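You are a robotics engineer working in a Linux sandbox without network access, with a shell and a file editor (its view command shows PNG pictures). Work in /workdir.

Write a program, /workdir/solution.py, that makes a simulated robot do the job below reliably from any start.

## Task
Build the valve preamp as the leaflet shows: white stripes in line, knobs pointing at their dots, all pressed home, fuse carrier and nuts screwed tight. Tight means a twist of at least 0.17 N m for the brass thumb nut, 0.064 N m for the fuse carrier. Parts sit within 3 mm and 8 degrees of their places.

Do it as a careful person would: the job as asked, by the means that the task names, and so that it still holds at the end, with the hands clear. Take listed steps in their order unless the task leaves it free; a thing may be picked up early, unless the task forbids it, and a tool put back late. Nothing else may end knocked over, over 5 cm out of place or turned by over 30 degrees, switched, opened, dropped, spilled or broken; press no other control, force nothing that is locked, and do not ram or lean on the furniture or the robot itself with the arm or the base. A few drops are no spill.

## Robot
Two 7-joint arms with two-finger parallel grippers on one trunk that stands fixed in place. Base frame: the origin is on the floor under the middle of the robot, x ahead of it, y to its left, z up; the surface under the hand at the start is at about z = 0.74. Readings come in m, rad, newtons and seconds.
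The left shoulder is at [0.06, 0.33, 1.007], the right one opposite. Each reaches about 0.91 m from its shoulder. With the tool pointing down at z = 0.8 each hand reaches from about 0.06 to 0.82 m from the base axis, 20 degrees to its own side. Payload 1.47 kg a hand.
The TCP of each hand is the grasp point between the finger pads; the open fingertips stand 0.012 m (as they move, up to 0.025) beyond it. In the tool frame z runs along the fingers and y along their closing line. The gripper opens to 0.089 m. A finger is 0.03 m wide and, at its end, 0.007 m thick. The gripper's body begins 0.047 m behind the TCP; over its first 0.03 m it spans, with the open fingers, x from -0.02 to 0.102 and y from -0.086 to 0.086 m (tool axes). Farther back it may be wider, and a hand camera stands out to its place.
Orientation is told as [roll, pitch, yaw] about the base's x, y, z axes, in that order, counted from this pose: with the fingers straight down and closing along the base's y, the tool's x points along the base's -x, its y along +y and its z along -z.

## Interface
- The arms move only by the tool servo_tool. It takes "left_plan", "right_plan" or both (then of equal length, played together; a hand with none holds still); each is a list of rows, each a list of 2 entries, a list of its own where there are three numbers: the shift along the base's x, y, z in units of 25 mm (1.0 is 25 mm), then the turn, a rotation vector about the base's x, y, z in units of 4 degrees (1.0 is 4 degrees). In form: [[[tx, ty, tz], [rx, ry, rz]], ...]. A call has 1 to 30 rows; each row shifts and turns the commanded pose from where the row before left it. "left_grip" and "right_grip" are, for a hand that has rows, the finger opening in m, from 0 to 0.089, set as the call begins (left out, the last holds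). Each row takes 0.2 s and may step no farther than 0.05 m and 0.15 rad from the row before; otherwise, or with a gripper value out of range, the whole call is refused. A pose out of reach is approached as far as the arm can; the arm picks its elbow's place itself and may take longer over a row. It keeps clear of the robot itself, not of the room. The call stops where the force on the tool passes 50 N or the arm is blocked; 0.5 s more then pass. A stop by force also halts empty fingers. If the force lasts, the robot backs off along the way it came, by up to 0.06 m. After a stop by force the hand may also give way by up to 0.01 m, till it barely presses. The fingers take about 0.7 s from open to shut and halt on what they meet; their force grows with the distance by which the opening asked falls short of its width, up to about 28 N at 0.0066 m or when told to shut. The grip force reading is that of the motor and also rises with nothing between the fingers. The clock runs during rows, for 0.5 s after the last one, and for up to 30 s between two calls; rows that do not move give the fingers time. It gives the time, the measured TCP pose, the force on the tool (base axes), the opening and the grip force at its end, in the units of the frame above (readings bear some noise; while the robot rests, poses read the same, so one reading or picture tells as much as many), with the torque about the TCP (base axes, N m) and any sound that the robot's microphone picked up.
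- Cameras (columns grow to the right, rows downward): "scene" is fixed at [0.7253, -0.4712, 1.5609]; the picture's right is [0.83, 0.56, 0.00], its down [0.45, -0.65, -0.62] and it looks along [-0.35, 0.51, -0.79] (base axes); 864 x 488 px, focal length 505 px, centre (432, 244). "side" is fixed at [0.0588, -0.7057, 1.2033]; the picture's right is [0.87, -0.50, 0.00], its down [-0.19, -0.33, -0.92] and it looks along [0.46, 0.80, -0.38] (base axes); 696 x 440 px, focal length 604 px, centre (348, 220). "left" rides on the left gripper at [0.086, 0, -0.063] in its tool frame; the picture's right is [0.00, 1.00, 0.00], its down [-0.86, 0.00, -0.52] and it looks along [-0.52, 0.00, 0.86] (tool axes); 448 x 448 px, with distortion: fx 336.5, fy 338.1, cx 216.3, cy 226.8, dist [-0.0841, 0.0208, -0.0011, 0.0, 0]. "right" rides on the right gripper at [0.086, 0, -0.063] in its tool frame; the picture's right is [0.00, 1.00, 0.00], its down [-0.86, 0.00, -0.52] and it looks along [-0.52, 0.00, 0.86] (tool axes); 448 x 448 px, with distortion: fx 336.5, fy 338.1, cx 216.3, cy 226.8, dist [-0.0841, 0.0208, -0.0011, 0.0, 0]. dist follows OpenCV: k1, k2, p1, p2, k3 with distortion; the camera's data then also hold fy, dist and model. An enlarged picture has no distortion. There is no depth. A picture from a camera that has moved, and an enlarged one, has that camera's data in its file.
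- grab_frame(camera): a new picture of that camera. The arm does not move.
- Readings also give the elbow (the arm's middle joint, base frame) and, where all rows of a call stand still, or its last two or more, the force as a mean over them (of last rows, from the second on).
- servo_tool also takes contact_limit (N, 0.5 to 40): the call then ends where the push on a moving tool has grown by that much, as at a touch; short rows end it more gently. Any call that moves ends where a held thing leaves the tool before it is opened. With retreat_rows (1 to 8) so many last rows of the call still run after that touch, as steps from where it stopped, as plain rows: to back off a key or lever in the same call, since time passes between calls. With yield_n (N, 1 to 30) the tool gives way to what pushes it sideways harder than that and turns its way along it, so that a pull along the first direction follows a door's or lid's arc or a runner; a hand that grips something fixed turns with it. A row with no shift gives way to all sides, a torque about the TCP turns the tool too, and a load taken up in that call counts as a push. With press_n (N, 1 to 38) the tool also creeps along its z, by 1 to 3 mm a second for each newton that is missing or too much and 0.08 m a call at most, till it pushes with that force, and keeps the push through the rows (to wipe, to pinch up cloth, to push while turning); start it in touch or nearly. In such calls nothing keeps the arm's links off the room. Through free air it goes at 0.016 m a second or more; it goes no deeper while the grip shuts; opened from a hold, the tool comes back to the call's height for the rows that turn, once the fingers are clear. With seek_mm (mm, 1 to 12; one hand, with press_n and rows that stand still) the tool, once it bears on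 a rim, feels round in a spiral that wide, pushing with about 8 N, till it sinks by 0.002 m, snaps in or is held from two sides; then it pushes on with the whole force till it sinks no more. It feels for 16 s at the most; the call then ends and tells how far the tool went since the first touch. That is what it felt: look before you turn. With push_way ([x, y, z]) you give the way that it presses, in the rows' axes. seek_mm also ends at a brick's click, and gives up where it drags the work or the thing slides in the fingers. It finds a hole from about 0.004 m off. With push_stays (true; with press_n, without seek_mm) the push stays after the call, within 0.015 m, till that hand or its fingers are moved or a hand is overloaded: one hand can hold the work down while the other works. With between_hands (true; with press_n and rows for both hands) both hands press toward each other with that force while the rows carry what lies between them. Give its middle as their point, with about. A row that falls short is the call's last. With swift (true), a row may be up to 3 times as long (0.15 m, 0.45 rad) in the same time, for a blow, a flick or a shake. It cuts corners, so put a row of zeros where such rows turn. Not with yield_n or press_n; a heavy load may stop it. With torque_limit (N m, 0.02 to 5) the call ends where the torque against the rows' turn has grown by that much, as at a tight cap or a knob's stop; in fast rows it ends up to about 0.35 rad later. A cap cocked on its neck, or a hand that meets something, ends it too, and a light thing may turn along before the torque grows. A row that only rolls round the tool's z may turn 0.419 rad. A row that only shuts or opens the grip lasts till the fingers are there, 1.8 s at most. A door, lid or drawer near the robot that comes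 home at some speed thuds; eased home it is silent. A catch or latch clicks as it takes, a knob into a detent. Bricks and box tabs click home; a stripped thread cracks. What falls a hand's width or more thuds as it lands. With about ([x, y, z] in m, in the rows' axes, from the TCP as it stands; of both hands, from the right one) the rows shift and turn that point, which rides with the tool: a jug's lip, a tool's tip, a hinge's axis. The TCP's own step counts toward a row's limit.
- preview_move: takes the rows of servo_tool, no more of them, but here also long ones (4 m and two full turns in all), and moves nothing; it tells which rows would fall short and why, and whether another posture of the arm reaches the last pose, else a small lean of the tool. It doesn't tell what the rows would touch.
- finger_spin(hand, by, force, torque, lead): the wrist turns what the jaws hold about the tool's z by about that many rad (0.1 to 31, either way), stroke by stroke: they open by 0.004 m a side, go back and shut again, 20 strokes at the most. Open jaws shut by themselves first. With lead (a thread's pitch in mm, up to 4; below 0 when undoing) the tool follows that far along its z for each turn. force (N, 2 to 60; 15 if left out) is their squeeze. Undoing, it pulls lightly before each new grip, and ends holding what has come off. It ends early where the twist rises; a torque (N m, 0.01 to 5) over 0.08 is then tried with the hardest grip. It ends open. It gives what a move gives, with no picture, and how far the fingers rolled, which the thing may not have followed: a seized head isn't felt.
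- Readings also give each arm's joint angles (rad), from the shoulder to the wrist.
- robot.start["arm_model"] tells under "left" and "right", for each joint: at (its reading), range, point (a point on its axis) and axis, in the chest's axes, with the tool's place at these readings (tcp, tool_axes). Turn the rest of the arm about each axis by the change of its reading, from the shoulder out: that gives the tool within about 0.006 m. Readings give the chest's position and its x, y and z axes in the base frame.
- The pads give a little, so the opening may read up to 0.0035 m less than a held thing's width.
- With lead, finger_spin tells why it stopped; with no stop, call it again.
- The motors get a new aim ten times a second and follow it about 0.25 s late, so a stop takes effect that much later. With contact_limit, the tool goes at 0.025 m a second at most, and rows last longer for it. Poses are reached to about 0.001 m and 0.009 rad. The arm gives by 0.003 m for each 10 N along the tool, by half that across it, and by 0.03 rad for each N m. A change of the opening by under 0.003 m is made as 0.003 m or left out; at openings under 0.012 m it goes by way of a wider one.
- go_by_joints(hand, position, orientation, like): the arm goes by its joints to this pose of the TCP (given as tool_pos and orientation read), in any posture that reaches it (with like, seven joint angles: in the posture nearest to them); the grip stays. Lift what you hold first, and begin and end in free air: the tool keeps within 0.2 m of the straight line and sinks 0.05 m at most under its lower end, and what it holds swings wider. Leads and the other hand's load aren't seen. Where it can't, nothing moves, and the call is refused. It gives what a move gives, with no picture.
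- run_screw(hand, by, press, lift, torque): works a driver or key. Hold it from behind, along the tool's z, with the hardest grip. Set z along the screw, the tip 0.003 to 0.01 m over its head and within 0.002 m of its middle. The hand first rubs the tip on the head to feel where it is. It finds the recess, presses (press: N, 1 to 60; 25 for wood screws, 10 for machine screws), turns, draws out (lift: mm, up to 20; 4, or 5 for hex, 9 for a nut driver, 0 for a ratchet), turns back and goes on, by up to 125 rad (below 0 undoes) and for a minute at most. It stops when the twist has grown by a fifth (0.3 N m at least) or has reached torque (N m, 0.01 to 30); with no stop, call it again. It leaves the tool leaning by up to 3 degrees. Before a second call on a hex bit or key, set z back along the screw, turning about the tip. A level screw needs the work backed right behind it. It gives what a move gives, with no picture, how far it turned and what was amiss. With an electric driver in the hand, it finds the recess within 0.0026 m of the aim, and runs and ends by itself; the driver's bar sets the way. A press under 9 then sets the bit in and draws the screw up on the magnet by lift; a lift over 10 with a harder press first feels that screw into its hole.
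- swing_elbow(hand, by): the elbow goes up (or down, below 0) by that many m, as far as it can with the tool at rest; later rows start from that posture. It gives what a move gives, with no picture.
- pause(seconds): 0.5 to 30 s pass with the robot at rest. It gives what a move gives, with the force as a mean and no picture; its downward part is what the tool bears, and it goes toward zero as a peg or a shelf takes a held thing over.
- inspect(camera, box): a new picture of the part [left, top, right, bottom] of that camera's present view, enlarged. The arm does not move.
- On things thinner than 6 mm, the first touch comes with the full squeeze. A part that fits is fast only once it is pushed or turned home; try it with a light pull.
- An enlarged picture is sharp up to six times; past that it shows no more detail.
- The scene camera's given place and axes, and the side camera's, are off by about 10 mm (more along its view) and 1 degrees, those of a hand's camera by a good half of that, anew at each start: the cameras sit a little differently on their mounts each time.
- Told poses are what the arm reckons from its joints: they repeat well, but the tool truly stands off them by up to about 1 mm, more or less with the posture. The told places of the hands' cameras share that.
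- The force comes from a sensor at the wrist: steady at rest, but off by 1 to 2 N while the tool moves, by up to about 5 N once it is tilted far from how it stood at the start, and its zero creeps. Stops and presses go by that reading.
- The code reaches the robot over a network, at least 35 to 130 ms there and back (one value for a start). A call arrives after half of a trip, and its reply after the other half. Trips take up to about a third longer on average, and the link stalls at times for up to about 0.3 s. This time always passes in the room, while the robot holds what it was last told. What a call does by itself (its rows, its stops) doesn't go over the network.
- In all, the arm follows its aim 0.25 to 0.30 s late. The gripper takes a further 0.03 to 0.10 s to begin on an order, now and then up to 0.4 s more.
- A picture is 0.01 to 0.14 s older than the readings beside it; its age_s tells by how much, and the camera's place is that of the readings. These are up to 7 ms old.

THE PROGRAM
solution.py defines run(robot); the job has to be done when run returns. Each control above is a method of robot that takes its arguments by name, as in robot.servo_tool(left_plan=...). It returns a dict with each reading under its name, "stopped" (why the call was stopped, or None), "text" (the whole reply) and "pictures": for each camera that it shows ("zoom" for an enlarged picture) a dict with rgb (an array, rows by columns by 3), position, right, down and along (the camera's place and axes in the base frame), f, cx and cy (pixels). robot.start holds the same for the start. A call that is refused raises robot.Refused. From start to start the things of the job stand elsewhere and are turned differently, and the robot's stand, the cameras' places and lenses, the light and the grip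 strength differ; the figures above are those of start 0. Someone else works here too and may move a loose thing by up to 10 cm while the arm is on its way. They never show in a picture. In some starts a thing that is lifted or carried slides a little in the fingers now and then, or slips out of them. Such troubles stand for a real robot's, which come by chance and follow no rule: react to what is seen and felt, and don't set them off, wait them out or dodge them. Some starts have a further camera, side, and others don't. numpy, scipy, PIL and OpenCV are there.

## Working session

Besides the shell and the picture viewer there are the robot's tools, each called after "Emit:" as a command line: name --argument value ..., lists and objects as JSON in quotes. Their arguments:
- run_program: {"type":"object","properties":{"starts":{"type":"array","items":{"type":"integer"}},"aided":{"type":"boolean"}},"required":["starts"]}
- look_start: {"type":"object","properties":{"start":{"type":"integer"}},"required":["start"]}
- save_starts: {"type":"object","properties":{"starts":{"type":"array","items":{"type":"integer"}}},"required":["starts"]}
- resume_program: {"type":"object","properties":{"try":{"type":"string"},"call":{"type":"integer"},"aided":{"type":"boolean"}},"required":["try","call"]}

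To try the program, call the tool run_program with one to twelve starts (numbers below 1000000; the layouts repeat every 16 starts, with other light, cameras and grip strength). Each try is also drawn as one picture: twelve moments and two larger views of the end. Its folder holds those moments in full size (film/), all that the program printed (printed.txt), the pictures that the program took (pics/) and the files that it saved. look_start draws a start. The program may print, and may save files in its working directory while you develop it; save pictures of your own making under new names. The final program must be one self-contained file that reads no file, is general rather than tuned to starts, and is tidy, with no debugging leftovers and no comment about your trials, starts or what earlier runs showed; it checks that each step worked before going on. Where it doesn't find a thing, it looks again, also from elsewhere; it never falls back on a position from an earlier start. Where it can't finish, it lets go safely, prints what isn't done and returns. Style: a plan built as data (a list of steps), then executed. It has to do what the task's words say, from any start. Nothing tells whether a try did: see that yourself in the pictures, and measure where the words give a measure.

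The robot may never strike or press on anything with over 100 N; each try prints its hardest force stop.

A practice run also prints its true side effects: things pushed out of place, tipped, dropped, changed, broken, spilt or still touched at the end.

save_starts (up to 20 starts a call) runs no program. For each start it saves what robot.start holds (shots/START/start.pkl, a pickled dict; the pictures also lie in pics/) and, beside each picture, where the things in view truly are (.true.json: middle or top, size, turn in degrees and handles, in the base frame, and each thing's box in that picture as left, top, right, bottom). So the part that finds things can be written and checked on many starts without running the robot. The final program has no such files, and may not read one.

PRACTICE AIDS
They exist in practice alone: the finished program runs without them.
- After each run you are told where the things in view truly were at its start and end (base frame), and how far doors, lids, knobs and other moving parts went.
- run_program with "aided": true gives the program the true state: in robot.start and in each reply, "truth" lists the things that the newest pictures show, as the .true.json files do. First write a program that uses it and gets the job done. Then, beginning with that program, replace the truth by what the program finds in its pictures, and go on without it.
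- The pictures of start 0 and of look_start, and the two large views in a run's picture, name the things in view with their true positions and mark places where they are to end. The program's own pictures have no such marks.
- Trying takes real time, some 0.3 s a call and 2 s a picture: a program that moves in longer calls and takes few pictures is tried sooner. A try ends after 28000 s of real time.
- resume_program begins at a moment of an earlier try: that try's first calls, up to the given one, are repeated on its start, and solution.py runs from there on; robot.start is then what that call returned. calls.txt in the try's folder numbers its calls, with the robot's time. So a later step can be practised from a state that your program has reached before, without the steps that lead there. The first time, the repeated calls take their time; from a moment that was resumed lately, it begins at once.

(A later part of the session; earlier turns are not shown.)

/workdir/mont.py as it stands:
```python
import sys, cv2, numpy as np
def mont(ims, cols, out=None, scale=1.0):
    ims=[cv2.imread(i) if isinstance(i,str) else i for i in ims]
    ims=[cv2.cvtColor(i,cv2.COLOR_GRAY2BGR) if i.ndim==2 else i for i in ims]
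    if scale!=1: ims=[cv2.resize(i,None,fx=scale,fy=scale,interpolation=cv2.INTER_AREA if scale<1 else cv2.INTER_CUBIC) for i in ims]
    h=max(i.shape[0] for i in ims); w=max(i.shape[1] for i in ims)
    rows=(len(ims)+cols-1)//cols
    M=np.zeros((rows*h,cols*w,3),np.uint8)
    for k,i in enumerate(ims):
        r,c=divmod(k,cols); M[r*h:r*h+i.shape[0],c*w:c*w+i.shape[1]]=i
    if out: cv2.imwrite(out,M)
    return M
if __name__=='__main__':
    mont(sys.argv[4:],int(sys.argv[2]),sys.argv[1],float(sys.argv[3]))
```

View /workdir/v/a.png

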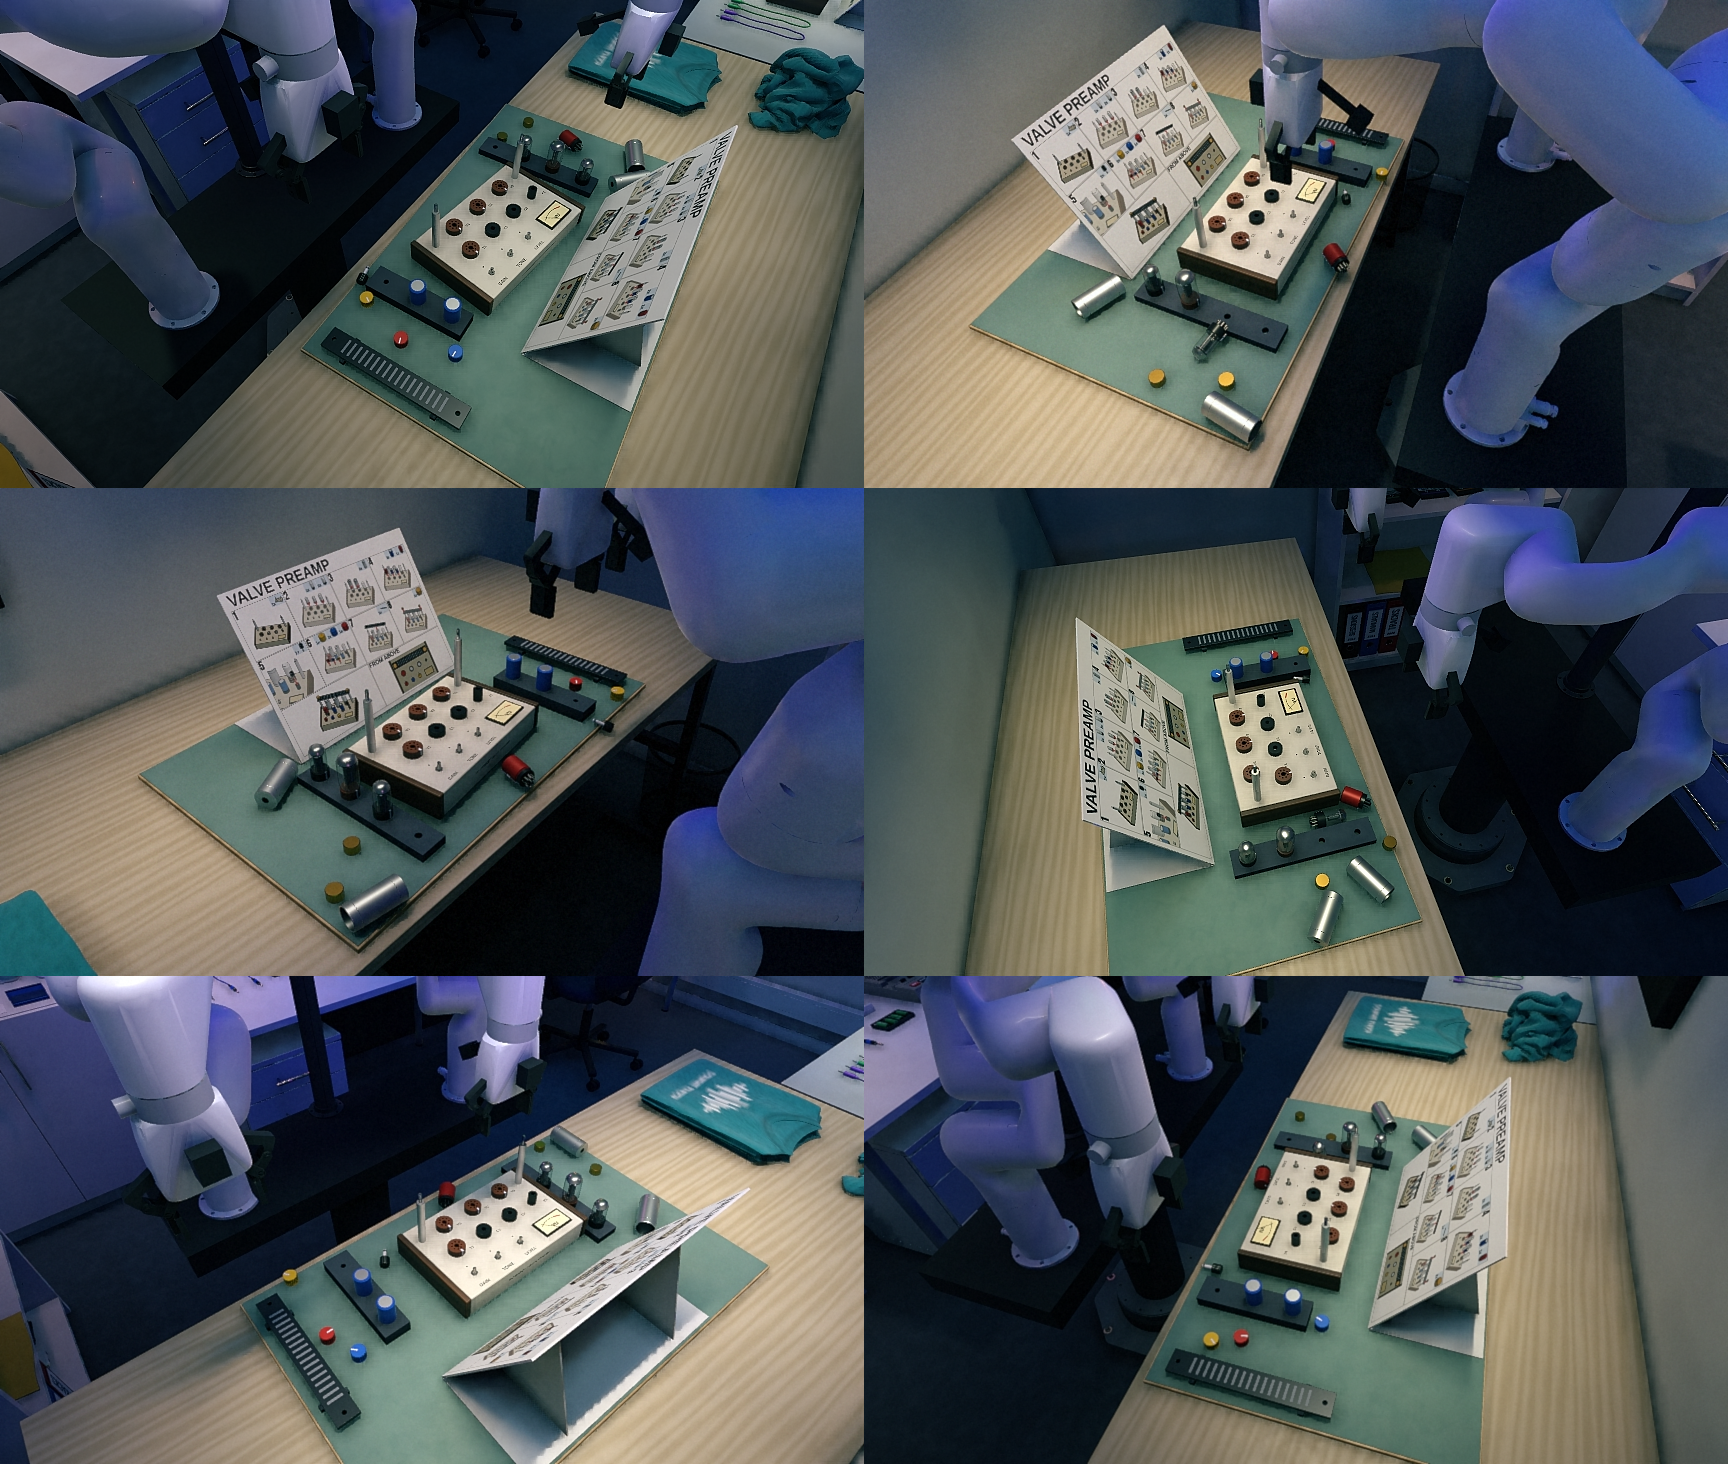

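View /workdir/v/b.png

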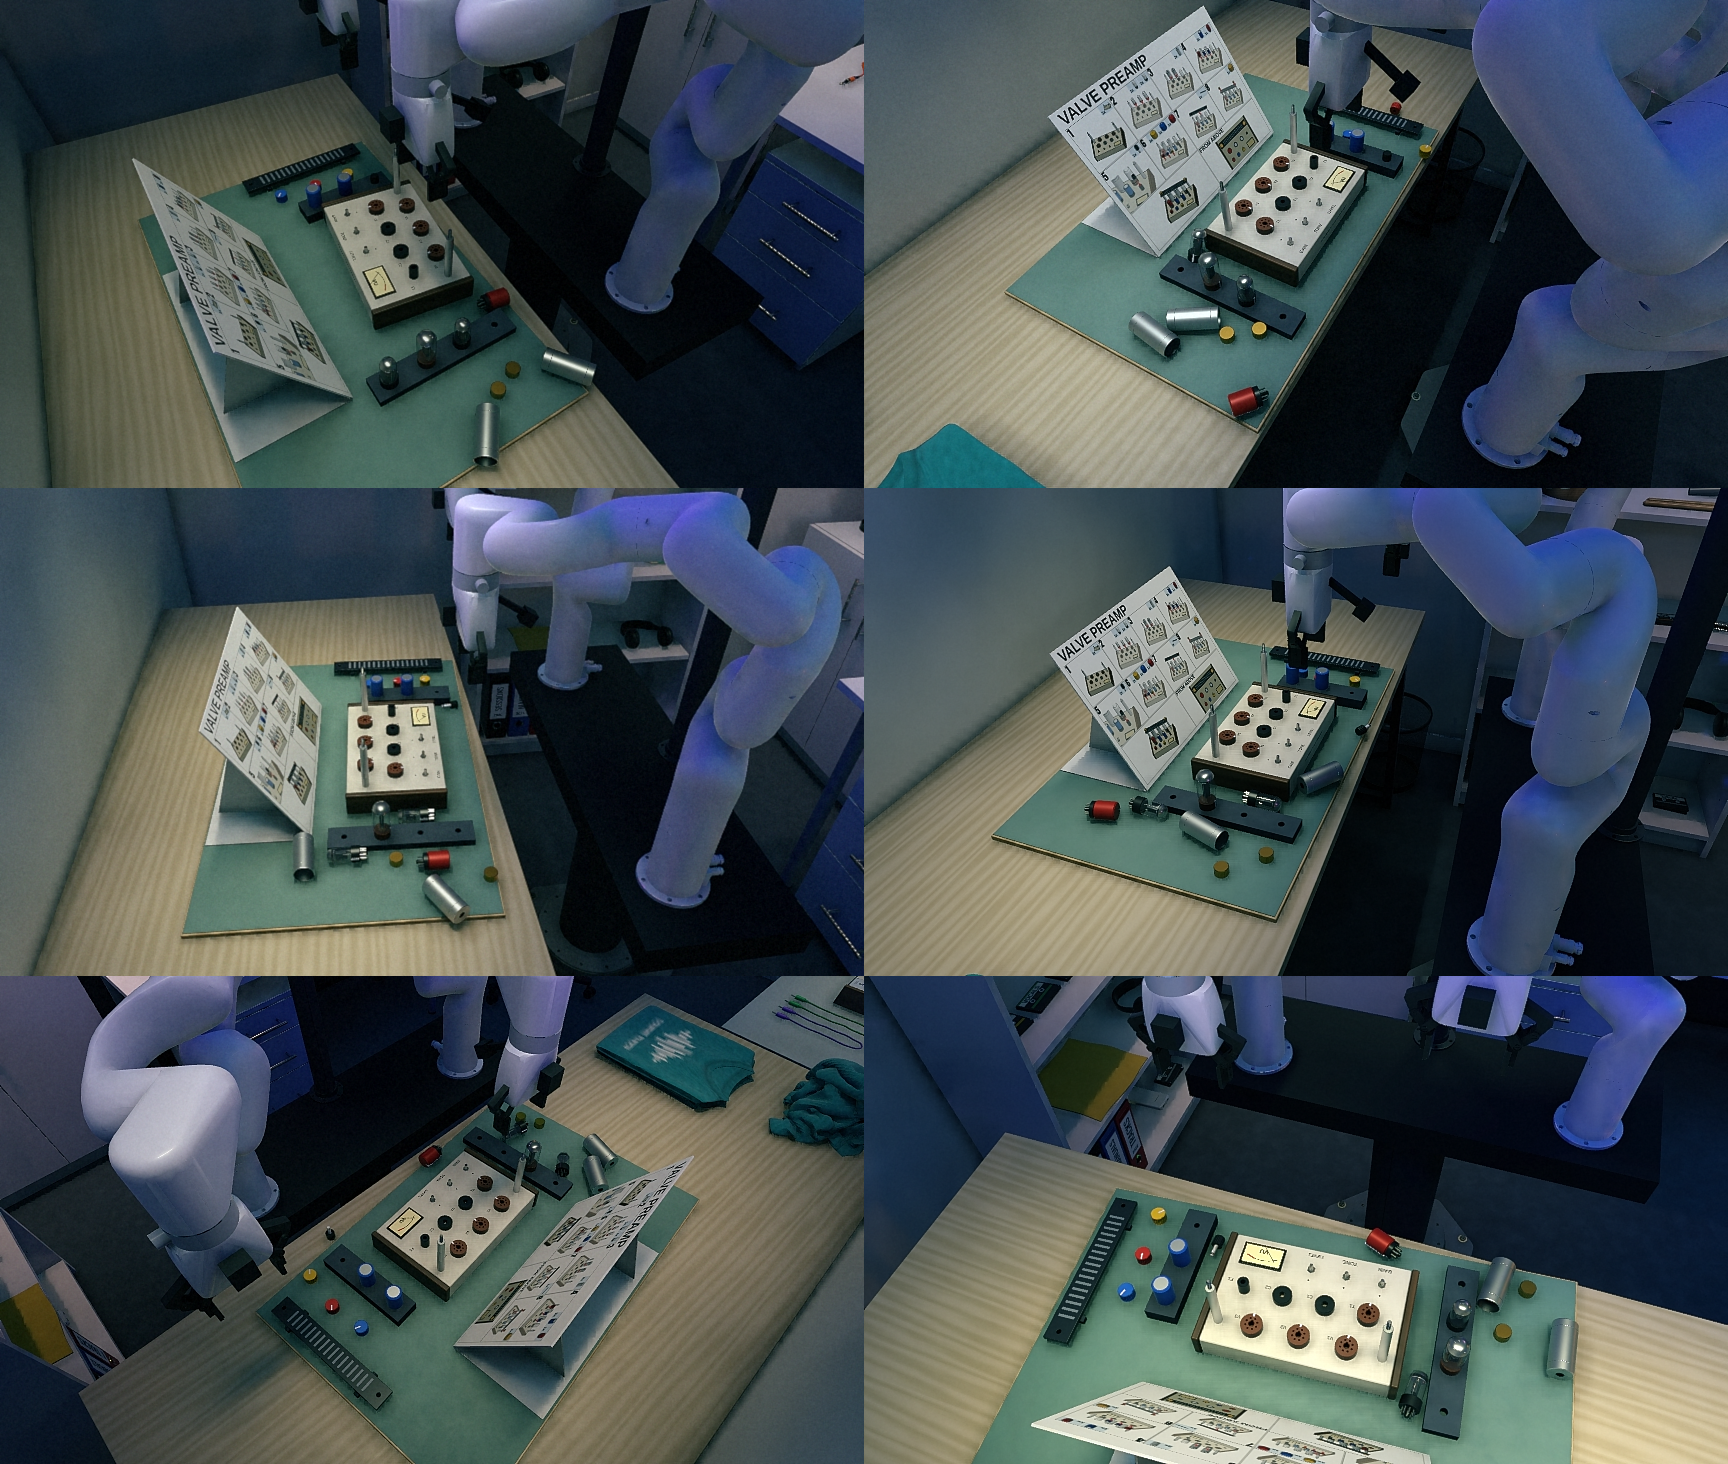

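View /workdir/v/c.png

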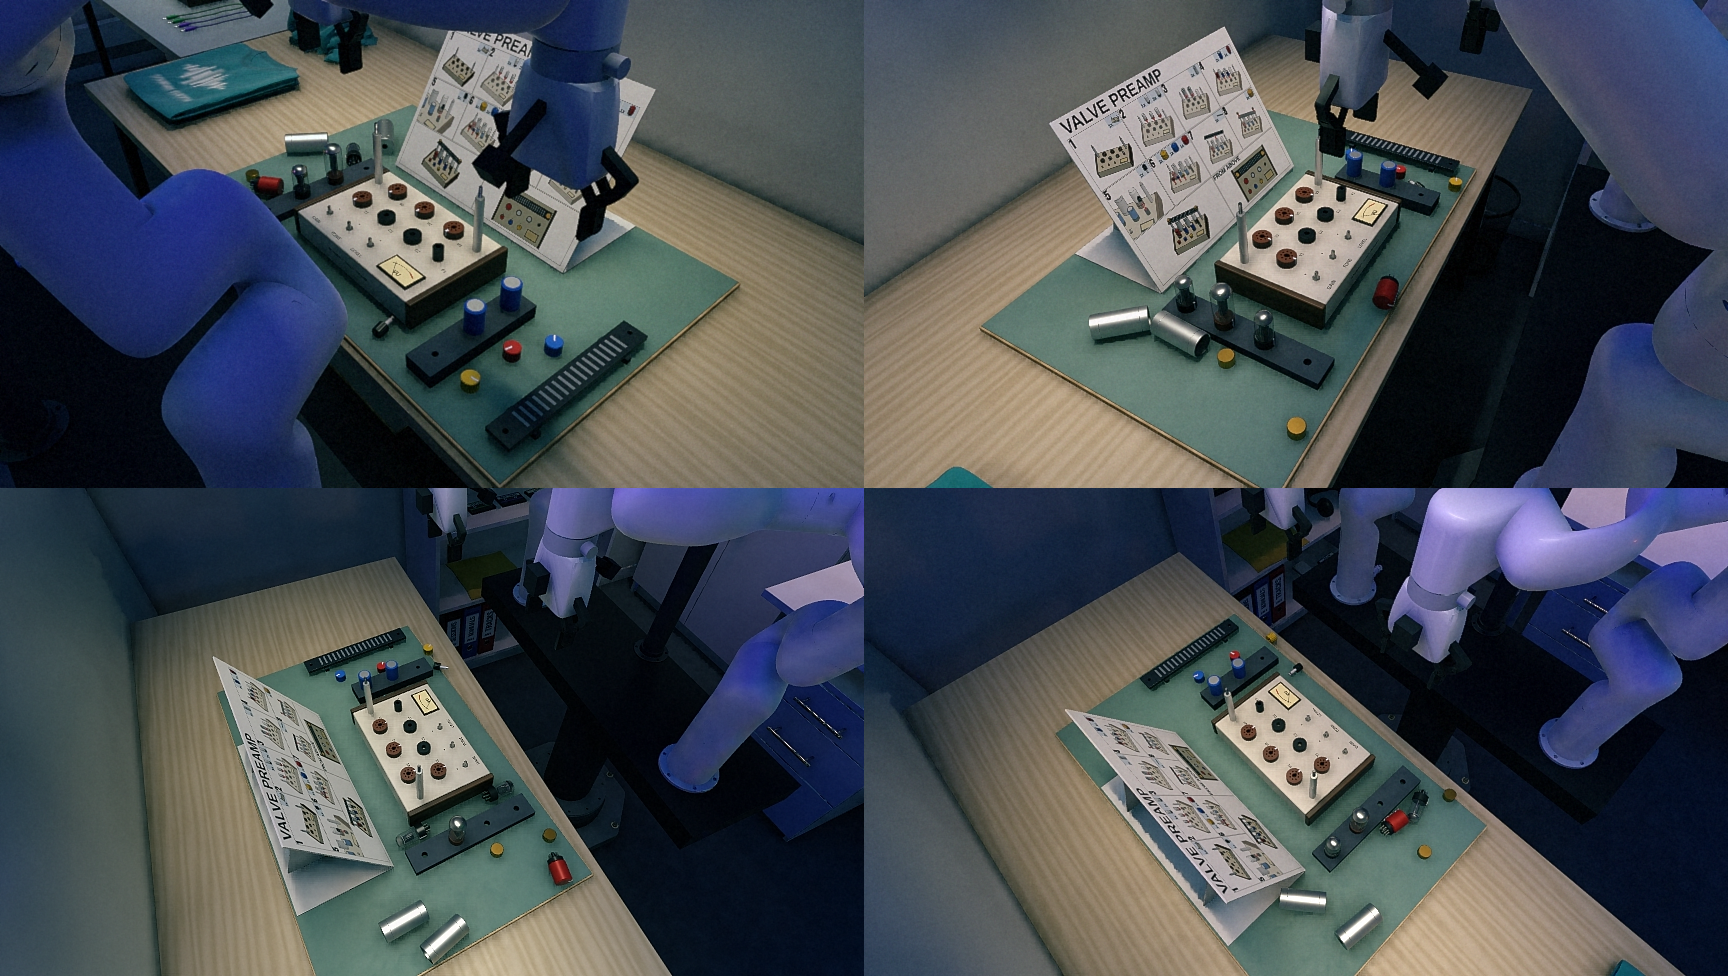

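```bash
cd /workdir; cat > solution.py <<'E'
import numpy as np
def run(robot):
    print(robot.start.get('truth'))
    for box in ([200,30,460,290],[215,75,340,200],[320,40,445,165],[245,160,370,285],[340,110,465,235]):
        r=robot.inspect(camera='scene',box=box)
        z=r['pictures']['zoom']
        print({k:(v if k!='rgb' else v.shape) for k,v in z.items()})
    print(r['text'])
    r=robot.servo_tool(left_plan=[[[0,0,-1],[0,0,0]]]*3)
    print(r['text']); print(list(r), list(r['pictures']))
    r=robot.inspect(camera='left',box=[100,100,300,300])
    z=r['pictures']['zoom']
    print({k:(v if k!='rgb' else v.shape) for k,v in z.items()})
    r=robot.inspect(camera='left',box=[0,0,448,448])
    z=r['pictures']['zoom']
    print({k:(v if k!='rgb' else v.shape) for k,v in z.items()})
    r=robot.preview_move(left_plan=[[[0,0,-1],[0,0,0]],[[30,0,0],[0,0,0]]])
    print(r)
    print([m for m in dir(robot)])
E
```

```text
(no output)
```

Emit:
run_program --starts '[2]' --aided true

```text
start 2: the program ran to its end; ended at 2 s after 9 calls; force stops 0; side effects: none; picture: runs/002_start2/film.png
truly, at the start (base frame, m): preamp chassis middle [0.572, 0.124, 0.834], turned -83.0 degrees; black valve guard middle [0.587, -0.26, 0.766], turned 2.0 degrees; small valve middle [0.523, 0.318, 0.791], turned -88.0 degrees; small valve middle [0.663, 0.324, 0.791], turned -88.0 degrees; large valve middle [0.593, 0.321, 0.799], turned -88.0 degrees; red input transformer middle [0.427, 0.106, 0.769], turned 75.0 degrees; blue capacitor middle [0.541, -0.122, 0.793], turned -88.0 degrees; screening can middle [0.411, 0.44, 0.771], turned 171.0 degrees; brass thumb nut middle [0.468, 0.459, 0.76], turned 67.0 degrees; blue capacitor middle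 [0.611, -0.119, 0.793], turned -88.0 degrees; screening can middle [0.698, 0.383, 0.771], turned -151.0 degrees; brass thumb nut middle [0.515, 0.388, 0.76], turned -88.0 degrees; fuse carrier middle [0.409, -0.119, 0.754], turned 152.0 degrees; red pointer knob middle [0.514, -0.195, 0.761], turned 38.0 degrees; blue pointer knob middle [0.646, -0.167, 0.761], turned -21.0 degrees; yellow pointer knob middle [0.435, -0.216, 0.761], turned -30.0 degrees
truly, at the end (base frame, m): preamp chassis middle [0.572, 0.124, 0.834], turned -83.0 degrees; black valve guard middle [0.587, -0.26, 0.766], turned 2.0 degrees; small valve middle [0.523, 0.318, 0.791], turned -88.0 degrees; small valve middle [0.663, 0.324, 0.791], turned -88.0 degrees; large valve middle [0.593, 0.321, 0.799], turned -88.0 degrees; red input transformer middle [0.427, 0.106, 0.769], turned 75.0 degrees; blue capacitor middle [0.541, -0.122, 0.793], turned -88.0 degrees; screening can middle [0.411, 0.44, 0.771], turned 171.0 degrees; brass thumb nut middle [0.468, 0.459, 0.76], turned 67.0 degrees; blue capacitor middle [0.611, -0.119, 0.793], turned -88.0 degrees; screening can middle [0.698, 0.383, 0.771], turned -151.0 degrees; brass thumb nut middle [0.515, 0.388, 0.76], turned -88.0 degrees; fuse carrier middle [0.409, -0.119, 0.754], turned 152.0 degrees; red pointer knob middle [0.514, -0.195, 0.761], turned 38.0 degrees; blue pointer knob middle [0.646, -0.167, 0.761], turned -21.0 degrees; yellow pointer knob middle [0.435, -0.216, 0.761], turned -30.0 degrees
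23, 0.318, 0.791], 'size': [0.031, 0.031, 0.073], 'yaw': -88.0, 'tilt': 0, 'foot_top_z': [0.755, 0.828]}, {'name': 'small valve', 'centre': [0.663, 0.324, 0.791], 'size': [0.031, 0.031, 0.073], 'yaw': -88.0, 'tilt': 0, 'foot_top_z': [0.755, 0.828]}, {'name': 'large valve', 'centre': [0.593, 0.321, 0.799], 'size': [0.033, 0.033, 0.089], 'yaw': -88.0, 'tilt': 0, 'foot_top_z': [0.755, 0.844]}, {'name': 'red input transformer', 'centre': [0.427, 0.106, 0.769], 'size': [0.034, 0.034, 0.059], 'yaw': 75.0, 'tilt': 90, 'foot_top_z': [0.747, 0.791]}, {'name': 'blue capacitor', 'centre': [0.541, -0.122, 0.793], 'size': [0.03, 0.03, 0.054], 'yaw': -88.0, 'tilt': 0, 'foot_top_z': [0.765, 0.82]}, {'name': 'screening can', 'centre': [0.411, 0.44, 0.771], 'size': [0.038, 0.038, 0.083], 'yaw': 171.0, 'tilt': 90, 'foot_top_z': [0.746, 0.796]}, {'name': 'brass thumb nut', 'centre': [0.468, 0.459, 0.76], 'size': [0.025, 0.025, 0.016], 'yaw': 67.0, 'tilt': 0, 'foot_top_z': [0.752, 0.768]}, {'name': 'blue capacitor', 'centre': [0.611, -0.119, 0.793], 'size': [0.03, 0.03, 0.054], 'yaw': -88.0, 'tilt': 0, 'foot_top_z': [0.765, 0.82]}, {'name': 'screening can', 'centre': [0.698, 0.383, 0.771], 'size': [0.038, 0.038, 0.083], 'yaw': -151.0, 'tilt': 90, 'foot_top_z': [0.748, 0.794]}, {'name': 'brass thumb nut', 'centre': [0.515, 0.388, 0.76], 'size': [0.025, 0.025, 0.016], 'yaw': -88.0, 'tilt': 0, 'foot_top_z': [0.752, 0.768]}, {'name': 'fuse carrier', 'centre': [0.409, -0.119, 0.754], 'size': [0.019, 0.019, 0.038], 'yaw': 152.0, 'tilt': 107, 'foot_top_z': [0.737, 0.772]}, {'name': 'red pointer knob', 'centre': [0.514, -0.195, 0.761], 'size': [0.025, 0.025, 0.019], 'yaw': 38.0, 'tilt': 0, 'foot_top_z': [0.752, 0.771]}, {'name': 'blue pointer knob', 'centre': [0.646, -0.167, 0.761], 'size': [0.025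, 0.025, 0.019], 'yaw': -21.0, 'tilt': 0, 'foot_top_z': [0.752, 0.771]}, {'name': 'yellow pointer knob', 'centre': [0.435, -0.216, 0.761], 'size': [0.025, 0.025, 0.019], 'yaw': -30.0, 'tilt': 0, 'foot_top_z': [0.752, 0.771]}], 'pictures': {}}
['Refused', '__class__', '__delattr__', '__dict__', '__dir__', '__doc__', '__eq__', '__firstlineno__', '__format__', '__ge__', '__getattr__', '__getattribute__', '__getstate__', '__gt__', '__hash__', '__init__', '__init_subclass__', '__le__', '__lt__', '__module__', '__ne__', '__new__', '__reduce__', '__reduce_ex__', '__repr__', '__setattr__', '__sizeof__', '__static_attributes__', '__str__', '__subclasshook__', '__weakref__', '_answer', '_n', 'start']
```

Emit:
save_starts --starts '[16,17,18,19,20,21,22,23,24,25,26,27,28,29,30,31]'

```text
shots/16: start.pkl, pics/000_scene.true.json, pics/000_right.true.json, pics/000_left.true.json, pics/000_side.true.json
shots/17: start.pkl, pics/000_scene.true.json, pics/000_right.true.json, pics/000_left.true.json, pics/000_side.true.json
shots/18: start.pkl, pics/000_scene.true.json, pics/000_right.true.json, pics/000_left.true.json, pics/000_side.true.json
shots/19: start.pkl, pics/000_scene.true.json, pics/000_right.true.json, pics/000_left.true.json, pics/000_side.true.json
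shots/20: start.pkl, pics/000_scene.true.json, pics/000_right.true.json, pics/000_left.true.json, pics/000_side.true.json
shots/21: start.pkl, pics/000_scene.true.json, pics/000_right.true.json, pics/000_left.true.json, pics/000_side.true.json
shots/22: start.pkl, pics/000_scene.true.json, pics/000_right.true.json, pics/000_left.true.json, pics/000_side.true.json
shots/23: start.pkl, pics/000_scene.true.json, pics/000_right.true.json, pics/000_left.true.json, pics/000_side.true.json
shots/24: start.pkl, pics/000_scene.true.json, pics/000_right.true.json, pics/000_left.true.json, pics/000_side.true.json
shots/25: start.pkl, pics/000_scene.true.json, pics/000_right.true.json, pics/000_left.true.json, pics/000_side.true.json
shots/26: start.pkl, pics/000_scene.true.json, pics/000_right.true.json, pics/000_left.true.json, pics/000_side.true.json
shots/27: start.pkl, pics/000_scene.true.json, pics/000_right.true.json, pics/000_left.true.json, pics/000_side.true.json
shots/28: start.pkl, pics/000_scene.true.json, pics/000_right.true.json, pics/000_left.true.json, pics/000_side.true.json
shots/29: start.pkl, pics/000_scene.true.json, pics/000_right.true.json, pics/000_left.true.json, pics/000_side.true.json
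shots/30: start.pkl, pics/000_scene.true.json, pics/000_right.true.json, pics/000_left.true.json, pics/000_side.true.json
shots/31: start.pkl, pics/000_scene.true.json, pics/000_right.true.json, pics/000_left.true.json, pics/000_side.true.json
```

```bash
cd /workdir; ls runs/002_start2 runs/002_start2/pics runs/002_start2/film; cut -c1-700 runs/002_start2/printed.txt | tail -n +2; cat runs/002_start2/calls.txt
python3 - <<'E'
import json,pickle,numpy as np
for s in range(16):
    d=pickle.load(open(f'shots/{s}/start.pkl','rb'));e=pickle.load(open(f'shots/{s+16}/start.pkl','rb'))
    t=json.load(open(f'shots/{s}/pics/000_scene.true.json'))['things']
    u=json.load(open(f'shots/{s+16}/pics/000_scene.true.json'))['things']
    print(s,len(t),len(u),max(np.abs(np.array(a['centre'])-b['centre']).max() for a,b in zip(t,u)), d['pictures']['scene']['position'], e['pictures']['scene']['position'], list(e['pictures']), e['pictures']['left']['f'], e['pictures']['left']['rgb'].shape, e['left_tool_pos'])
E
```

```text
runs/002_start2:
calls.txt
film
film.png
pics
printed.txt
solution.py

runs/002_start2/film:
00_0s.png
01_0s.png
02_0s.png
03_0s.png
04_0s.png
05_0s.png
06_2s.png
07_2s.png
08_2s.png
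09_2s.png
10_2s.png
11_2s.png

runs/002_start2/pics:
000_left.json
000_left.png
000_right.json
000_right.png
000_scene.json
000_scene.png
000_side.json
000_side.png
001_zoom.json
001_zoom.png
002_zoom.json
002_zoom.png
003_zoom.json
003_zoom.png
004_zoom.json
004_zoom.png
005_zoom.json
005_zoom.png
007_zoom.json
007_zoom.png
008_zoom.json
008_zoom.png
{'position': array([-0.0172,  0.7675,  1.4183]), 'right': array([-0.7374, -0.6754,  0.    ]), 'down': array([-0.3873,  0.4229, -0.8192]), 'along': array([ 0.5533, -0.6041, -0.5734]), 'f': 1178.5, 'cx': 623.4, 'cy': 401.7, 'age_s': 0.068, 'rgb': (488, 864, 3)}
{'position': array([-0.0172,  0.7675,  1.4183]), 'right': array([-0.7374, -0.6754,  0.    ]), 'down': array([-0.3873,  0.4229, -0.8192]), 'along': array([ 0.5533, -0.6041, -0.5734]), 'f': 2451.2, 'cx': 1035.2, 'cy': 659.8, 'age_s': 0.071, 'rgb': (488, 864, 3)}
{'position': array([-0.0172,  0.7675,  1.4183]), 'right': array([-0.7374, -0.6754,  0.    ]), 'down': array([-0.3873,  0.4229, -0.8192]), 'along': array([ 0.5533, -0.6041, -0.5734]), 'f': 2451.2, 'cx': 625.2, 'cy': 796.4, 'age_s': 0.065, 'rgb': (488, 864, 3)}
{'position': array([-0.0172,  0.7675,  1.4183]), 'right': array([-0.7374, -0.6754,  0.    ]), 'down': array([-0.3873,  0.4229, -0.8192]), 'along': array([ 0.5533, -0.6041, -0.5734]), 'f': 2451.2, 'cx': 918.0, 'cy': 327.9, 'age_s': 0.058, 'rgb': (488, 864, 3)}
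{'position': array([-0.0172,  0.7675,  1.4183]), 'right': array([-0.7374, -0.6754,  0.    ]), 'down': array([-0.3873,  0.4229, -0.8192]), 'along': array([ 0.5533, -0.6041, -0.5734]), 'f': 2451.2, 'cx': 547.2, 'cy': 523.1, 'age_s': 0.061, 'rgb': (488, 864, 3)}
3.90 times; it has an f, cx and cy of its own
time_s: 1.6
left_tool_pos: [0.3703, 0.1253, 1.0222]
left_orientation: [0.0, 0.0, -0.002]
left_contact_force: [-0.1, 0.0, 0.0]
left_wrist_torque: [-0.02, -0.01, 0.0]
left_grip_width: 0.0889
left_finger_force: 0.0
left_joint angles: [0.916, -0.377, -0.286, 2.239, -0.11, 1.267, -2.459]
left_elbow: [0.0339, 0.3881, 1.298]
right_tool_pos: [0.4318, -0.1664, 1.0504]
right_orientation: [0.0, -0.002, 0.0]
right_contact_force: [0.0, 0.2, 0.2]
right_wrist_torque: [-0.03, 0.01, 0.0]
right_grip_width: 0.0889
right_finger_force: 0.1
right_joint angles: [1.484, -0.431, -0.881, 2.047, -0.335, 1.388, -2.431]
right_elbow: [0.0921, -0.4248, 1.2869]
left joints allow a turn about the tool's z of: [0.698, -6.283]
chest position: [0.0001, -0.0001, 1.0069]
chest axes: [[1.0, 0.0, 0.0001], [0.0, 1.0, 0.0], [-0.0001, 0.0, 1.0]]
['stopped', 'text', 'time_s', 'left_tool_pos', 'left_orientation', 'left_contact_force', 'left_wrist_torque', 'left_grip_width', 'left_finger_force', 'left_joint angles', 'left_elbow', 'right_tool_pos', 'right_orientation', 'right_contact_force', 'right_wrist_torque', 'right_grip_width', 'right_finger_force', 'right_joint angles', 'right_elbow', "left joints allow a turn about the tool's z of", 'chest position', 'chest axes', 'truth', 'pictures'] []
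{'position': array([0.2843, 0.127 , 1.0848]), 'right': array([ 1.3e-03,  1.0e+00, -1.0e-04]), 'down': array([ 0.8563, -0.001 ,  0.5164]), 'along': array([ 5.164e-01, -8.000e-04, -8.563e-01]), 'f': 739.9, 'cx': 260.9, 'cy': 284.1, 'age_s': 0.045, 'rgb': (448, 448, 3)}
{'position': array([0.2843, 0.1269, 1.0846]), 'right': array([ 1.4e-03,  1.0e+00, -1.0e-04]), 'down': array([ 0.8563, -0.0011,  0.5165]), 'along': array([ 5.165e-01, -8.000e-04, -8.563e-01]), 'f': 314.7, 'cx': 215.8, 'cy': 226.1, 'age_s': 0.028, 'rgb': (448, 448, 3)}
{'stopped': None, 'text': 'left hand would fall short: row 2 (row 2: the arm is stretched; short by 0.412 m and 0.0 rad; no clear posture reaches the last pose from here)', 'left hand would fall short': 'row 2 (row 2: the arm is stretched; short by 0.412 m and 0.0 rad; no clear posture reaches the last pose from here)', 'truth': [{'name': 'preamp chassis', 'centre': [0.572, 0.124, 0.834], 'size': [0.304, 0.194, 0.165], 'yaw': -83.0, 'tilt': 0, 'foot_top_z': [0.752, 0.917]}, {'name': 'black valve guard', 'centre': [0.587, -0.26, 0.766], 'size': [0.272, 0.04, 0.008], 'yaw': 2.0, 'tilt': 0, 'foot_top_z': [0.762, 0.77]}, {'name': 'small valve', 'centre': [0.523, 0.318, 0.791], 'size': [0.031, 0.
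['Refused', '__class__', '__delattr__', '__dict__', '__dir__', '__doc__', '__eq__', '__firstlineno__', '__format__', '__ge__', '__getattr__', '__getattribute__', '__getstate__', '__gt__', '__hash__', '__init__', '__init_subclass__', '__le__', '__lt__', '__module__', '__ne__', '__new__', '__reduce__', '__reduce_ex__', '__repr__', '__setattr__', '__sizeof__', '__static_attributes__', '__str__', '__subclasshook__', '__weakref__', '_answer', '_n', 'start']
1 0.1 s inspect
2 0.2 s inspect
3 0.2 s inspect
4 0.3 s inspect
5 0.3 s inspect
6 1.6 s servo_tool
7 1.6 s inspect
8 1.6 s inspect
9 1.8 s preview_move
0 16 16 0.0010000000000000009 [ 0.7253 -0.4712  1.5609] [0.9352 0.3995 1.6271] ['scene', 'right', 'left', 'side'] 336.5 (448, 448, 3) [0.4471, 0.2623, 1.0327]
1 16 16 0.0010000000000000009 [0.1831 0.7938 1.5054] [-0.105  -0.3446  1.501 ] ['scene', 'right', 'left', 'side'] 336.5 (448, 448, 3) [0.4599, 0.2719, 1.0286]
2 16 16 0.0 [-0.0172  0.7675  1.4183] [1.0211 0.3705 1.6362] ['scene', 'right', 'left', 'side'] 336.5 (448, 448, 3) [0.4112, 0.2123, 1.0291]
3 16 16 0.0 [0.7376 0.6334 1.6566] [ 0.3681 -0.4963  1.6787] ['scene', 'right', 'left', 'side'] 336.5 (448, 448, 3) [0.4269, 0.1788, 1.0265]
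4 16 16 0.0 [ 0.9815 -0.4897  1.5047] [-0.0044 -0.6856  1.388 ] ['scene', 'right', 'left', 'side'] 336.5 (448, 448, 3) [0.4576, 0.0694, 1.0202]
5 16 16 0.0010000000000000009 [ 0.7295 -0.7789  1.5251] [ 0.5347 -0.6573  1.6828] ['scene', 'right', 'left', 'side'] 336.5 (448, 448, 3) [0.463, 0.0082, 1.1203]
6 16 16 0.0 [0.7397 0.7121 1.5635] [-1.2000e-03  8.2020e-01  1.3898e+00] ['scene', 'right', 'left', 'side'] 336.5 (448, 448, 3) [0.4494, 0.1085, 1.0146]
7 16 16 0.0010000000000000009 [0.1698 0.7402 1.5174] [0.95   0.3663 1.6397] ['scene', 'right', 'left', 'side'] 336.5 (448, 448, 3) [0.4438, 0.2293, 1.0616]
8 16 16 0.0 [0.6017 1.0178 1.666 ] [0.1335 0.6951 1.4608] ['scene', 'right', 'left', 'side'] 336.5 (448, 448, 3) [0.4599, 0.0557, 0.9913]
9 16 16 0.0 [0.1647 1.0147 1.5691] [0.8532 0.5393 1.5369] ['scene', 'right', 'left', 'side'] 336.5 (448, 448, 3) [0.4576, 0.0703, 1.0171]
10 16 16 0.0010000000000000009 [ 0.8303 -0.5032  1.6145] [0.7736 0.5552 1.5309] ['scene', 'right', 'left', 'side'] 336.5 (448, 448, 3) [0.3876, 0.0562, 1.0795]
11 16 16 0.0 [1.0695 0.1102 1.6925] [-0.043  -0.8658  2.2874] ['scene', 'right', 'left', 'side'] 336.5 (448, 448, 3) [0.5284, 0.0725, 1.1192]
12 16 16 0.0 [-0.0395 -0.6772  1.415 ] [ 0.911  -0.3309  1.6157] ['scene', 'right', 'left', 'side'] 336.5 (448, 448, 3) [0.4602, 0.0499, 1.0217]
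13 16 16 0.0 [0.182  0.7342 1.4207] [0.2912 0.7733 1.4131] ['scene', 'right', 'left', 'side'] 336.5 (448, 448, 3) [0.4336, 0.1622, 1.0312]
14 16 16 0.0 [0.7987 0.6379 1.6457] [ 0.8093 -0.4208  1.6858] ['scene', 'right', 'left', 'side'] 336.5 (448, 448, 3) [0.4411, 0.1388, 1.0206]
15 16 16 0.0010000000000000009 [0.835  0.2799 1.6779] [ 0.0147 -0.7332  1.3971] ['scene', 'right', 'left', 'side'] 336.5 (448, 448, 3) [0.462, 0.0134, 1.0412]
```

```bash
cd /workdir; python3 mont.py v/a.png 2 1 runs/002_start2/pics/00{2,3,4,5}_zoom.png
```

```text
(no output)
```

View /workdir/v/a.png

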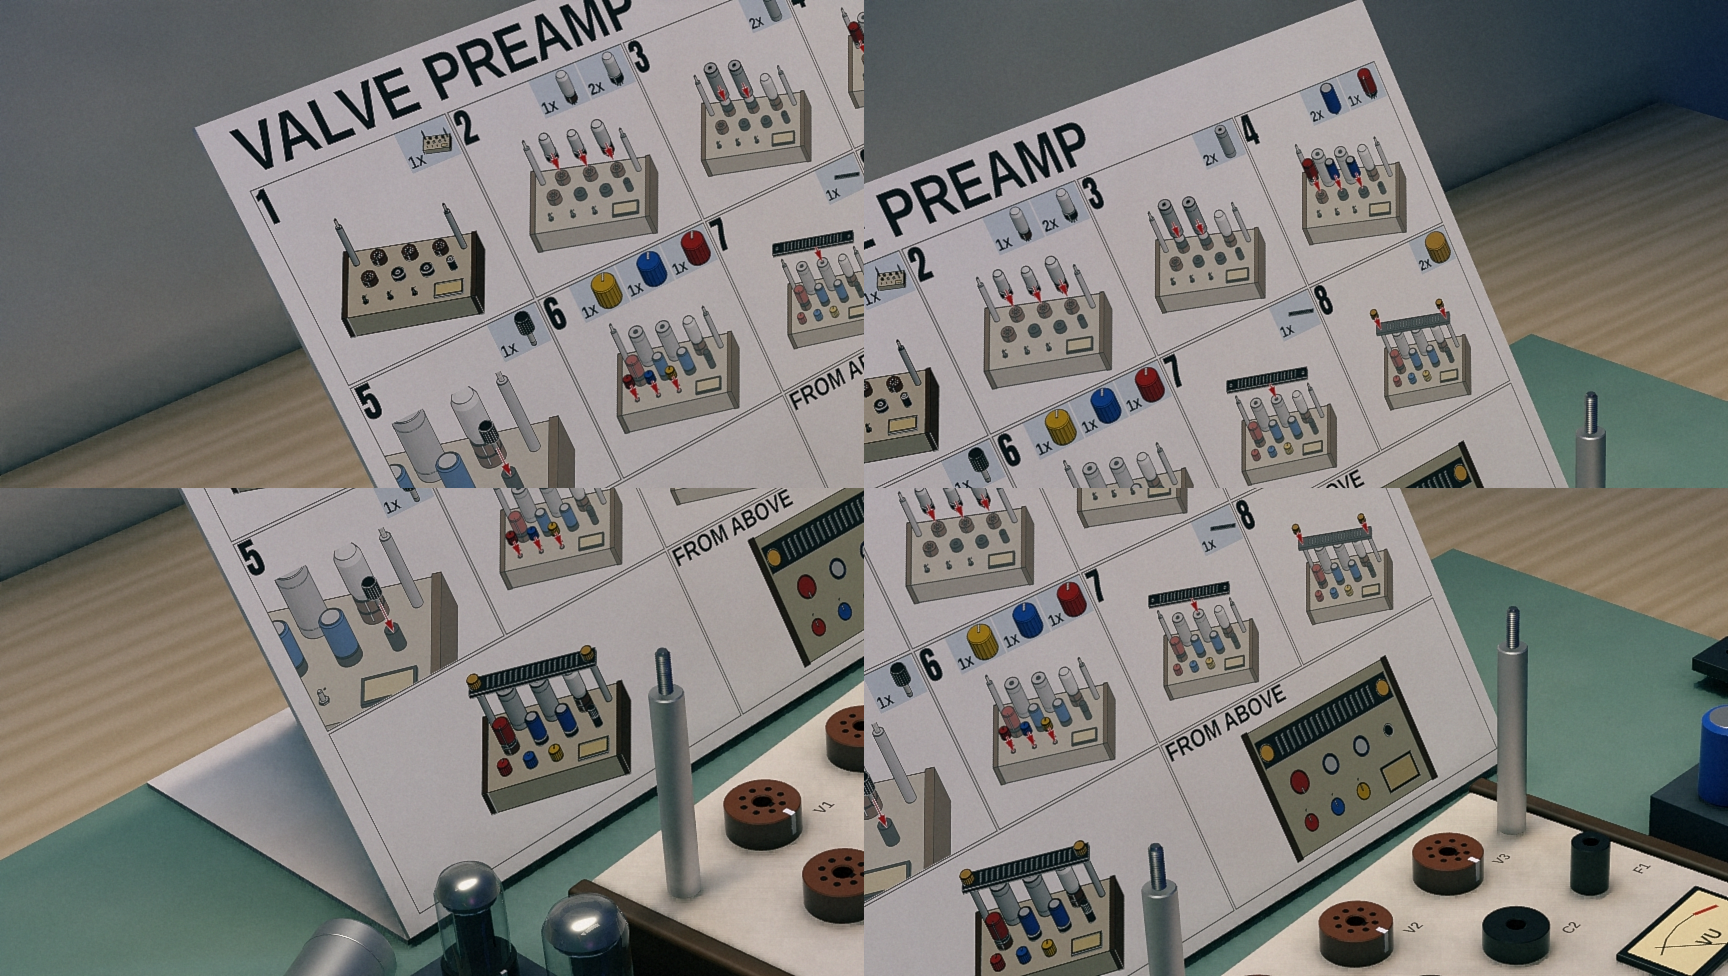

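```bash
cd /workdir; mkdir -p exp; cat > exp/base.py <<'E'
import numpy as np, time, pickle, cv2
from scipy.spatial.transform import Rotation as Rot
R0=np.diag([-1.,1,-1])
def rot(v): return Rot.from_rotvec(v).as_matrix()
def rv(R): return Rot.from_matrix(R).as_rotvec()
def down(yaw=0,tilt=0):
    "yaw deg about z; tilt deg about tool y (positive: fingers point forward/away from camera side)"
    return rot([0,0,np.radians(yaw)])@rot([0,-np.radians(tilt),0])@R0
class B:
    def __init__(s,robot):
        s.r=robot; s.last=robot.start; s.truth=robot.start.get('truth')
    def call(s,name,**k):
        t=time.time()
        r=getattr(s.r,name)(**k)
        if 'left_tool_pos' in r: s.last=r
        if r.get('truth'): s.truth=r['truth']
        s.dt=time.time()-t
        return r
    def pose(s,h):
        return np.array(s.last[h+'_tool_pos']), Rot.from_euler('xyz',s.last[h+'_orientation']).as_matrix()@R0
    def rows(s,p0,Ra,p,R,step=0.04,turn=0.14):
        d=np.array(p)-p0; w=rv(R@Ra.T)
        n=int(max(1,np.ceil(np.linalg.norm(d)/step),np.ceil(np.linalg.norm(w)/turn)))
        return [[list(d/n/0.025),list(np.degrees(w)/n/4)]]*n
    def go(s,h,p=None,R=None,step=0.04,turn=0.14,grip=None,**k):
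        p0,Ra=s.pose(h)
        p=p0 if p is None else p; R=Ra if R is None else R
        rows=s.rows(p0,Ra,p,R,step,turn)
        if grip is not None: k[h+'_grip']=grip
        for i in range(0,len(rows),30):
            r=s.call('servo_tool',**{h+'_plan':rows[i:i+30]},**k)
            if r['stopped']: print('STOPPED',r['stopped']); break
        p1,R1=s.pose(h)
        print(f'go {h} err',np.round((p1-p)*1000,1),np.round(np.degrees(rv(R1@R.T)),2),'q',s.last[h+'_joint angles'],'F',s.last[h+'_contact_force'],'w',s.last[h+'_grip_width'],'dt %.2f'%s.dt)
        return r
    def still(s,h,n=1,grip=None,**k):
        if grip is not None: k[h+'_grip']=grip
        return s.call('servo_tool',**{h+'_plan':[[[0,0,0],[0,0,0]]]*n},**k)
    def things(s,name): return [t for t in s.truth if name in t['name']]
    def campose(s,h):
        p,R=s.pose(h)
        return p+R@[0.086,0,-0.063], R@np.array([[0,1,0],[-.8552,0,-.5183],[-.5183,0,.8552]]).T
    def zoom(s,h,P,size):
        if h in('left','right'):
            c,Rc=s.campose(h); f=336.5; cx,cy=216.3,226.8
        else:
            q=s.r.start['pictures'][h]; c=q['position']; Rc=np.array([q['right'],q['down'],q['along']]).T; f,cx,cy=q['f'],q['cx'],q['cy']
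        x=Rc.T@(np.array(P)-c); u=cx+f*x[0]/x[2]; v=cy+f*x[1]/x[2]; r=f*size/2/x[2]
        z=s.call('inspect',camera=h,box=[int(u-r),int(v-r),int(u+r),int(v+r)])['pictures']['zoom']
        return z
    def look(s,h,P,dist,yaw=0,tilt=0):
        R=down(yaw,tilt); a=R@[-.5183,0,.8552]
        p=np.array(P)-a*dist-R@[0.086,0,-0.063]
        return s.go(h,p,R)
def brief(r):
    print('   |',' | '.join(l for l in r['text'].split('\n') if not any(k in l for k in('chest','elbow','joint','orientation'))))
E
cat > mk.sh <<'E'
#!/bin/bash
cat /workdir/exp/base.py /workdir/exp/$1.py > /workdir/solution.py
E
chmod +x mk.sh
cat > exp/e1.py <<'E'
def run(robot):
    b=B(robot); T=b.truth
    C=np.array(b.things('chassis')[0]['centre']); C[2]=0.79
    for t in T:
        if 'chassis' in t['name']: continue
        P=np.array(t['centre'])
        h='left' if P[1]>C[1]-0.05 else 'right'
        o='left' if h=='right' else 'right'
        p,R=b.pose(h)
        b.go(h,[p[0],p[1],1.0])
        R=down(0,0); a=R@[-.5183,0,.8552]
        q=P-a*0.23-R@[0.086,0,-0.063]
        b.go(h,[q[0],q[1],1.0],R)
        b.go(h,q,R)
        print(t['name'])
        b.zoom(h,P,max(t['size'])*1.25+0.01)
        print('zoom dt',b.dt)
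    b.go('right',[0.35,-0.3,1.05])
    b.go('left',[0.4,0.3,1.05])
    b.look('left',C,0.36,0,-30)
    b.call('inspect',camera='left',box=[0,0,448,448])
    for dx in(-.045,.045):
        for dy in (.1,0,-.1): b.zoom('left',C+[dx,dy,0],0.12)
E
./mk.sh e1
```

```text
(no output)
```

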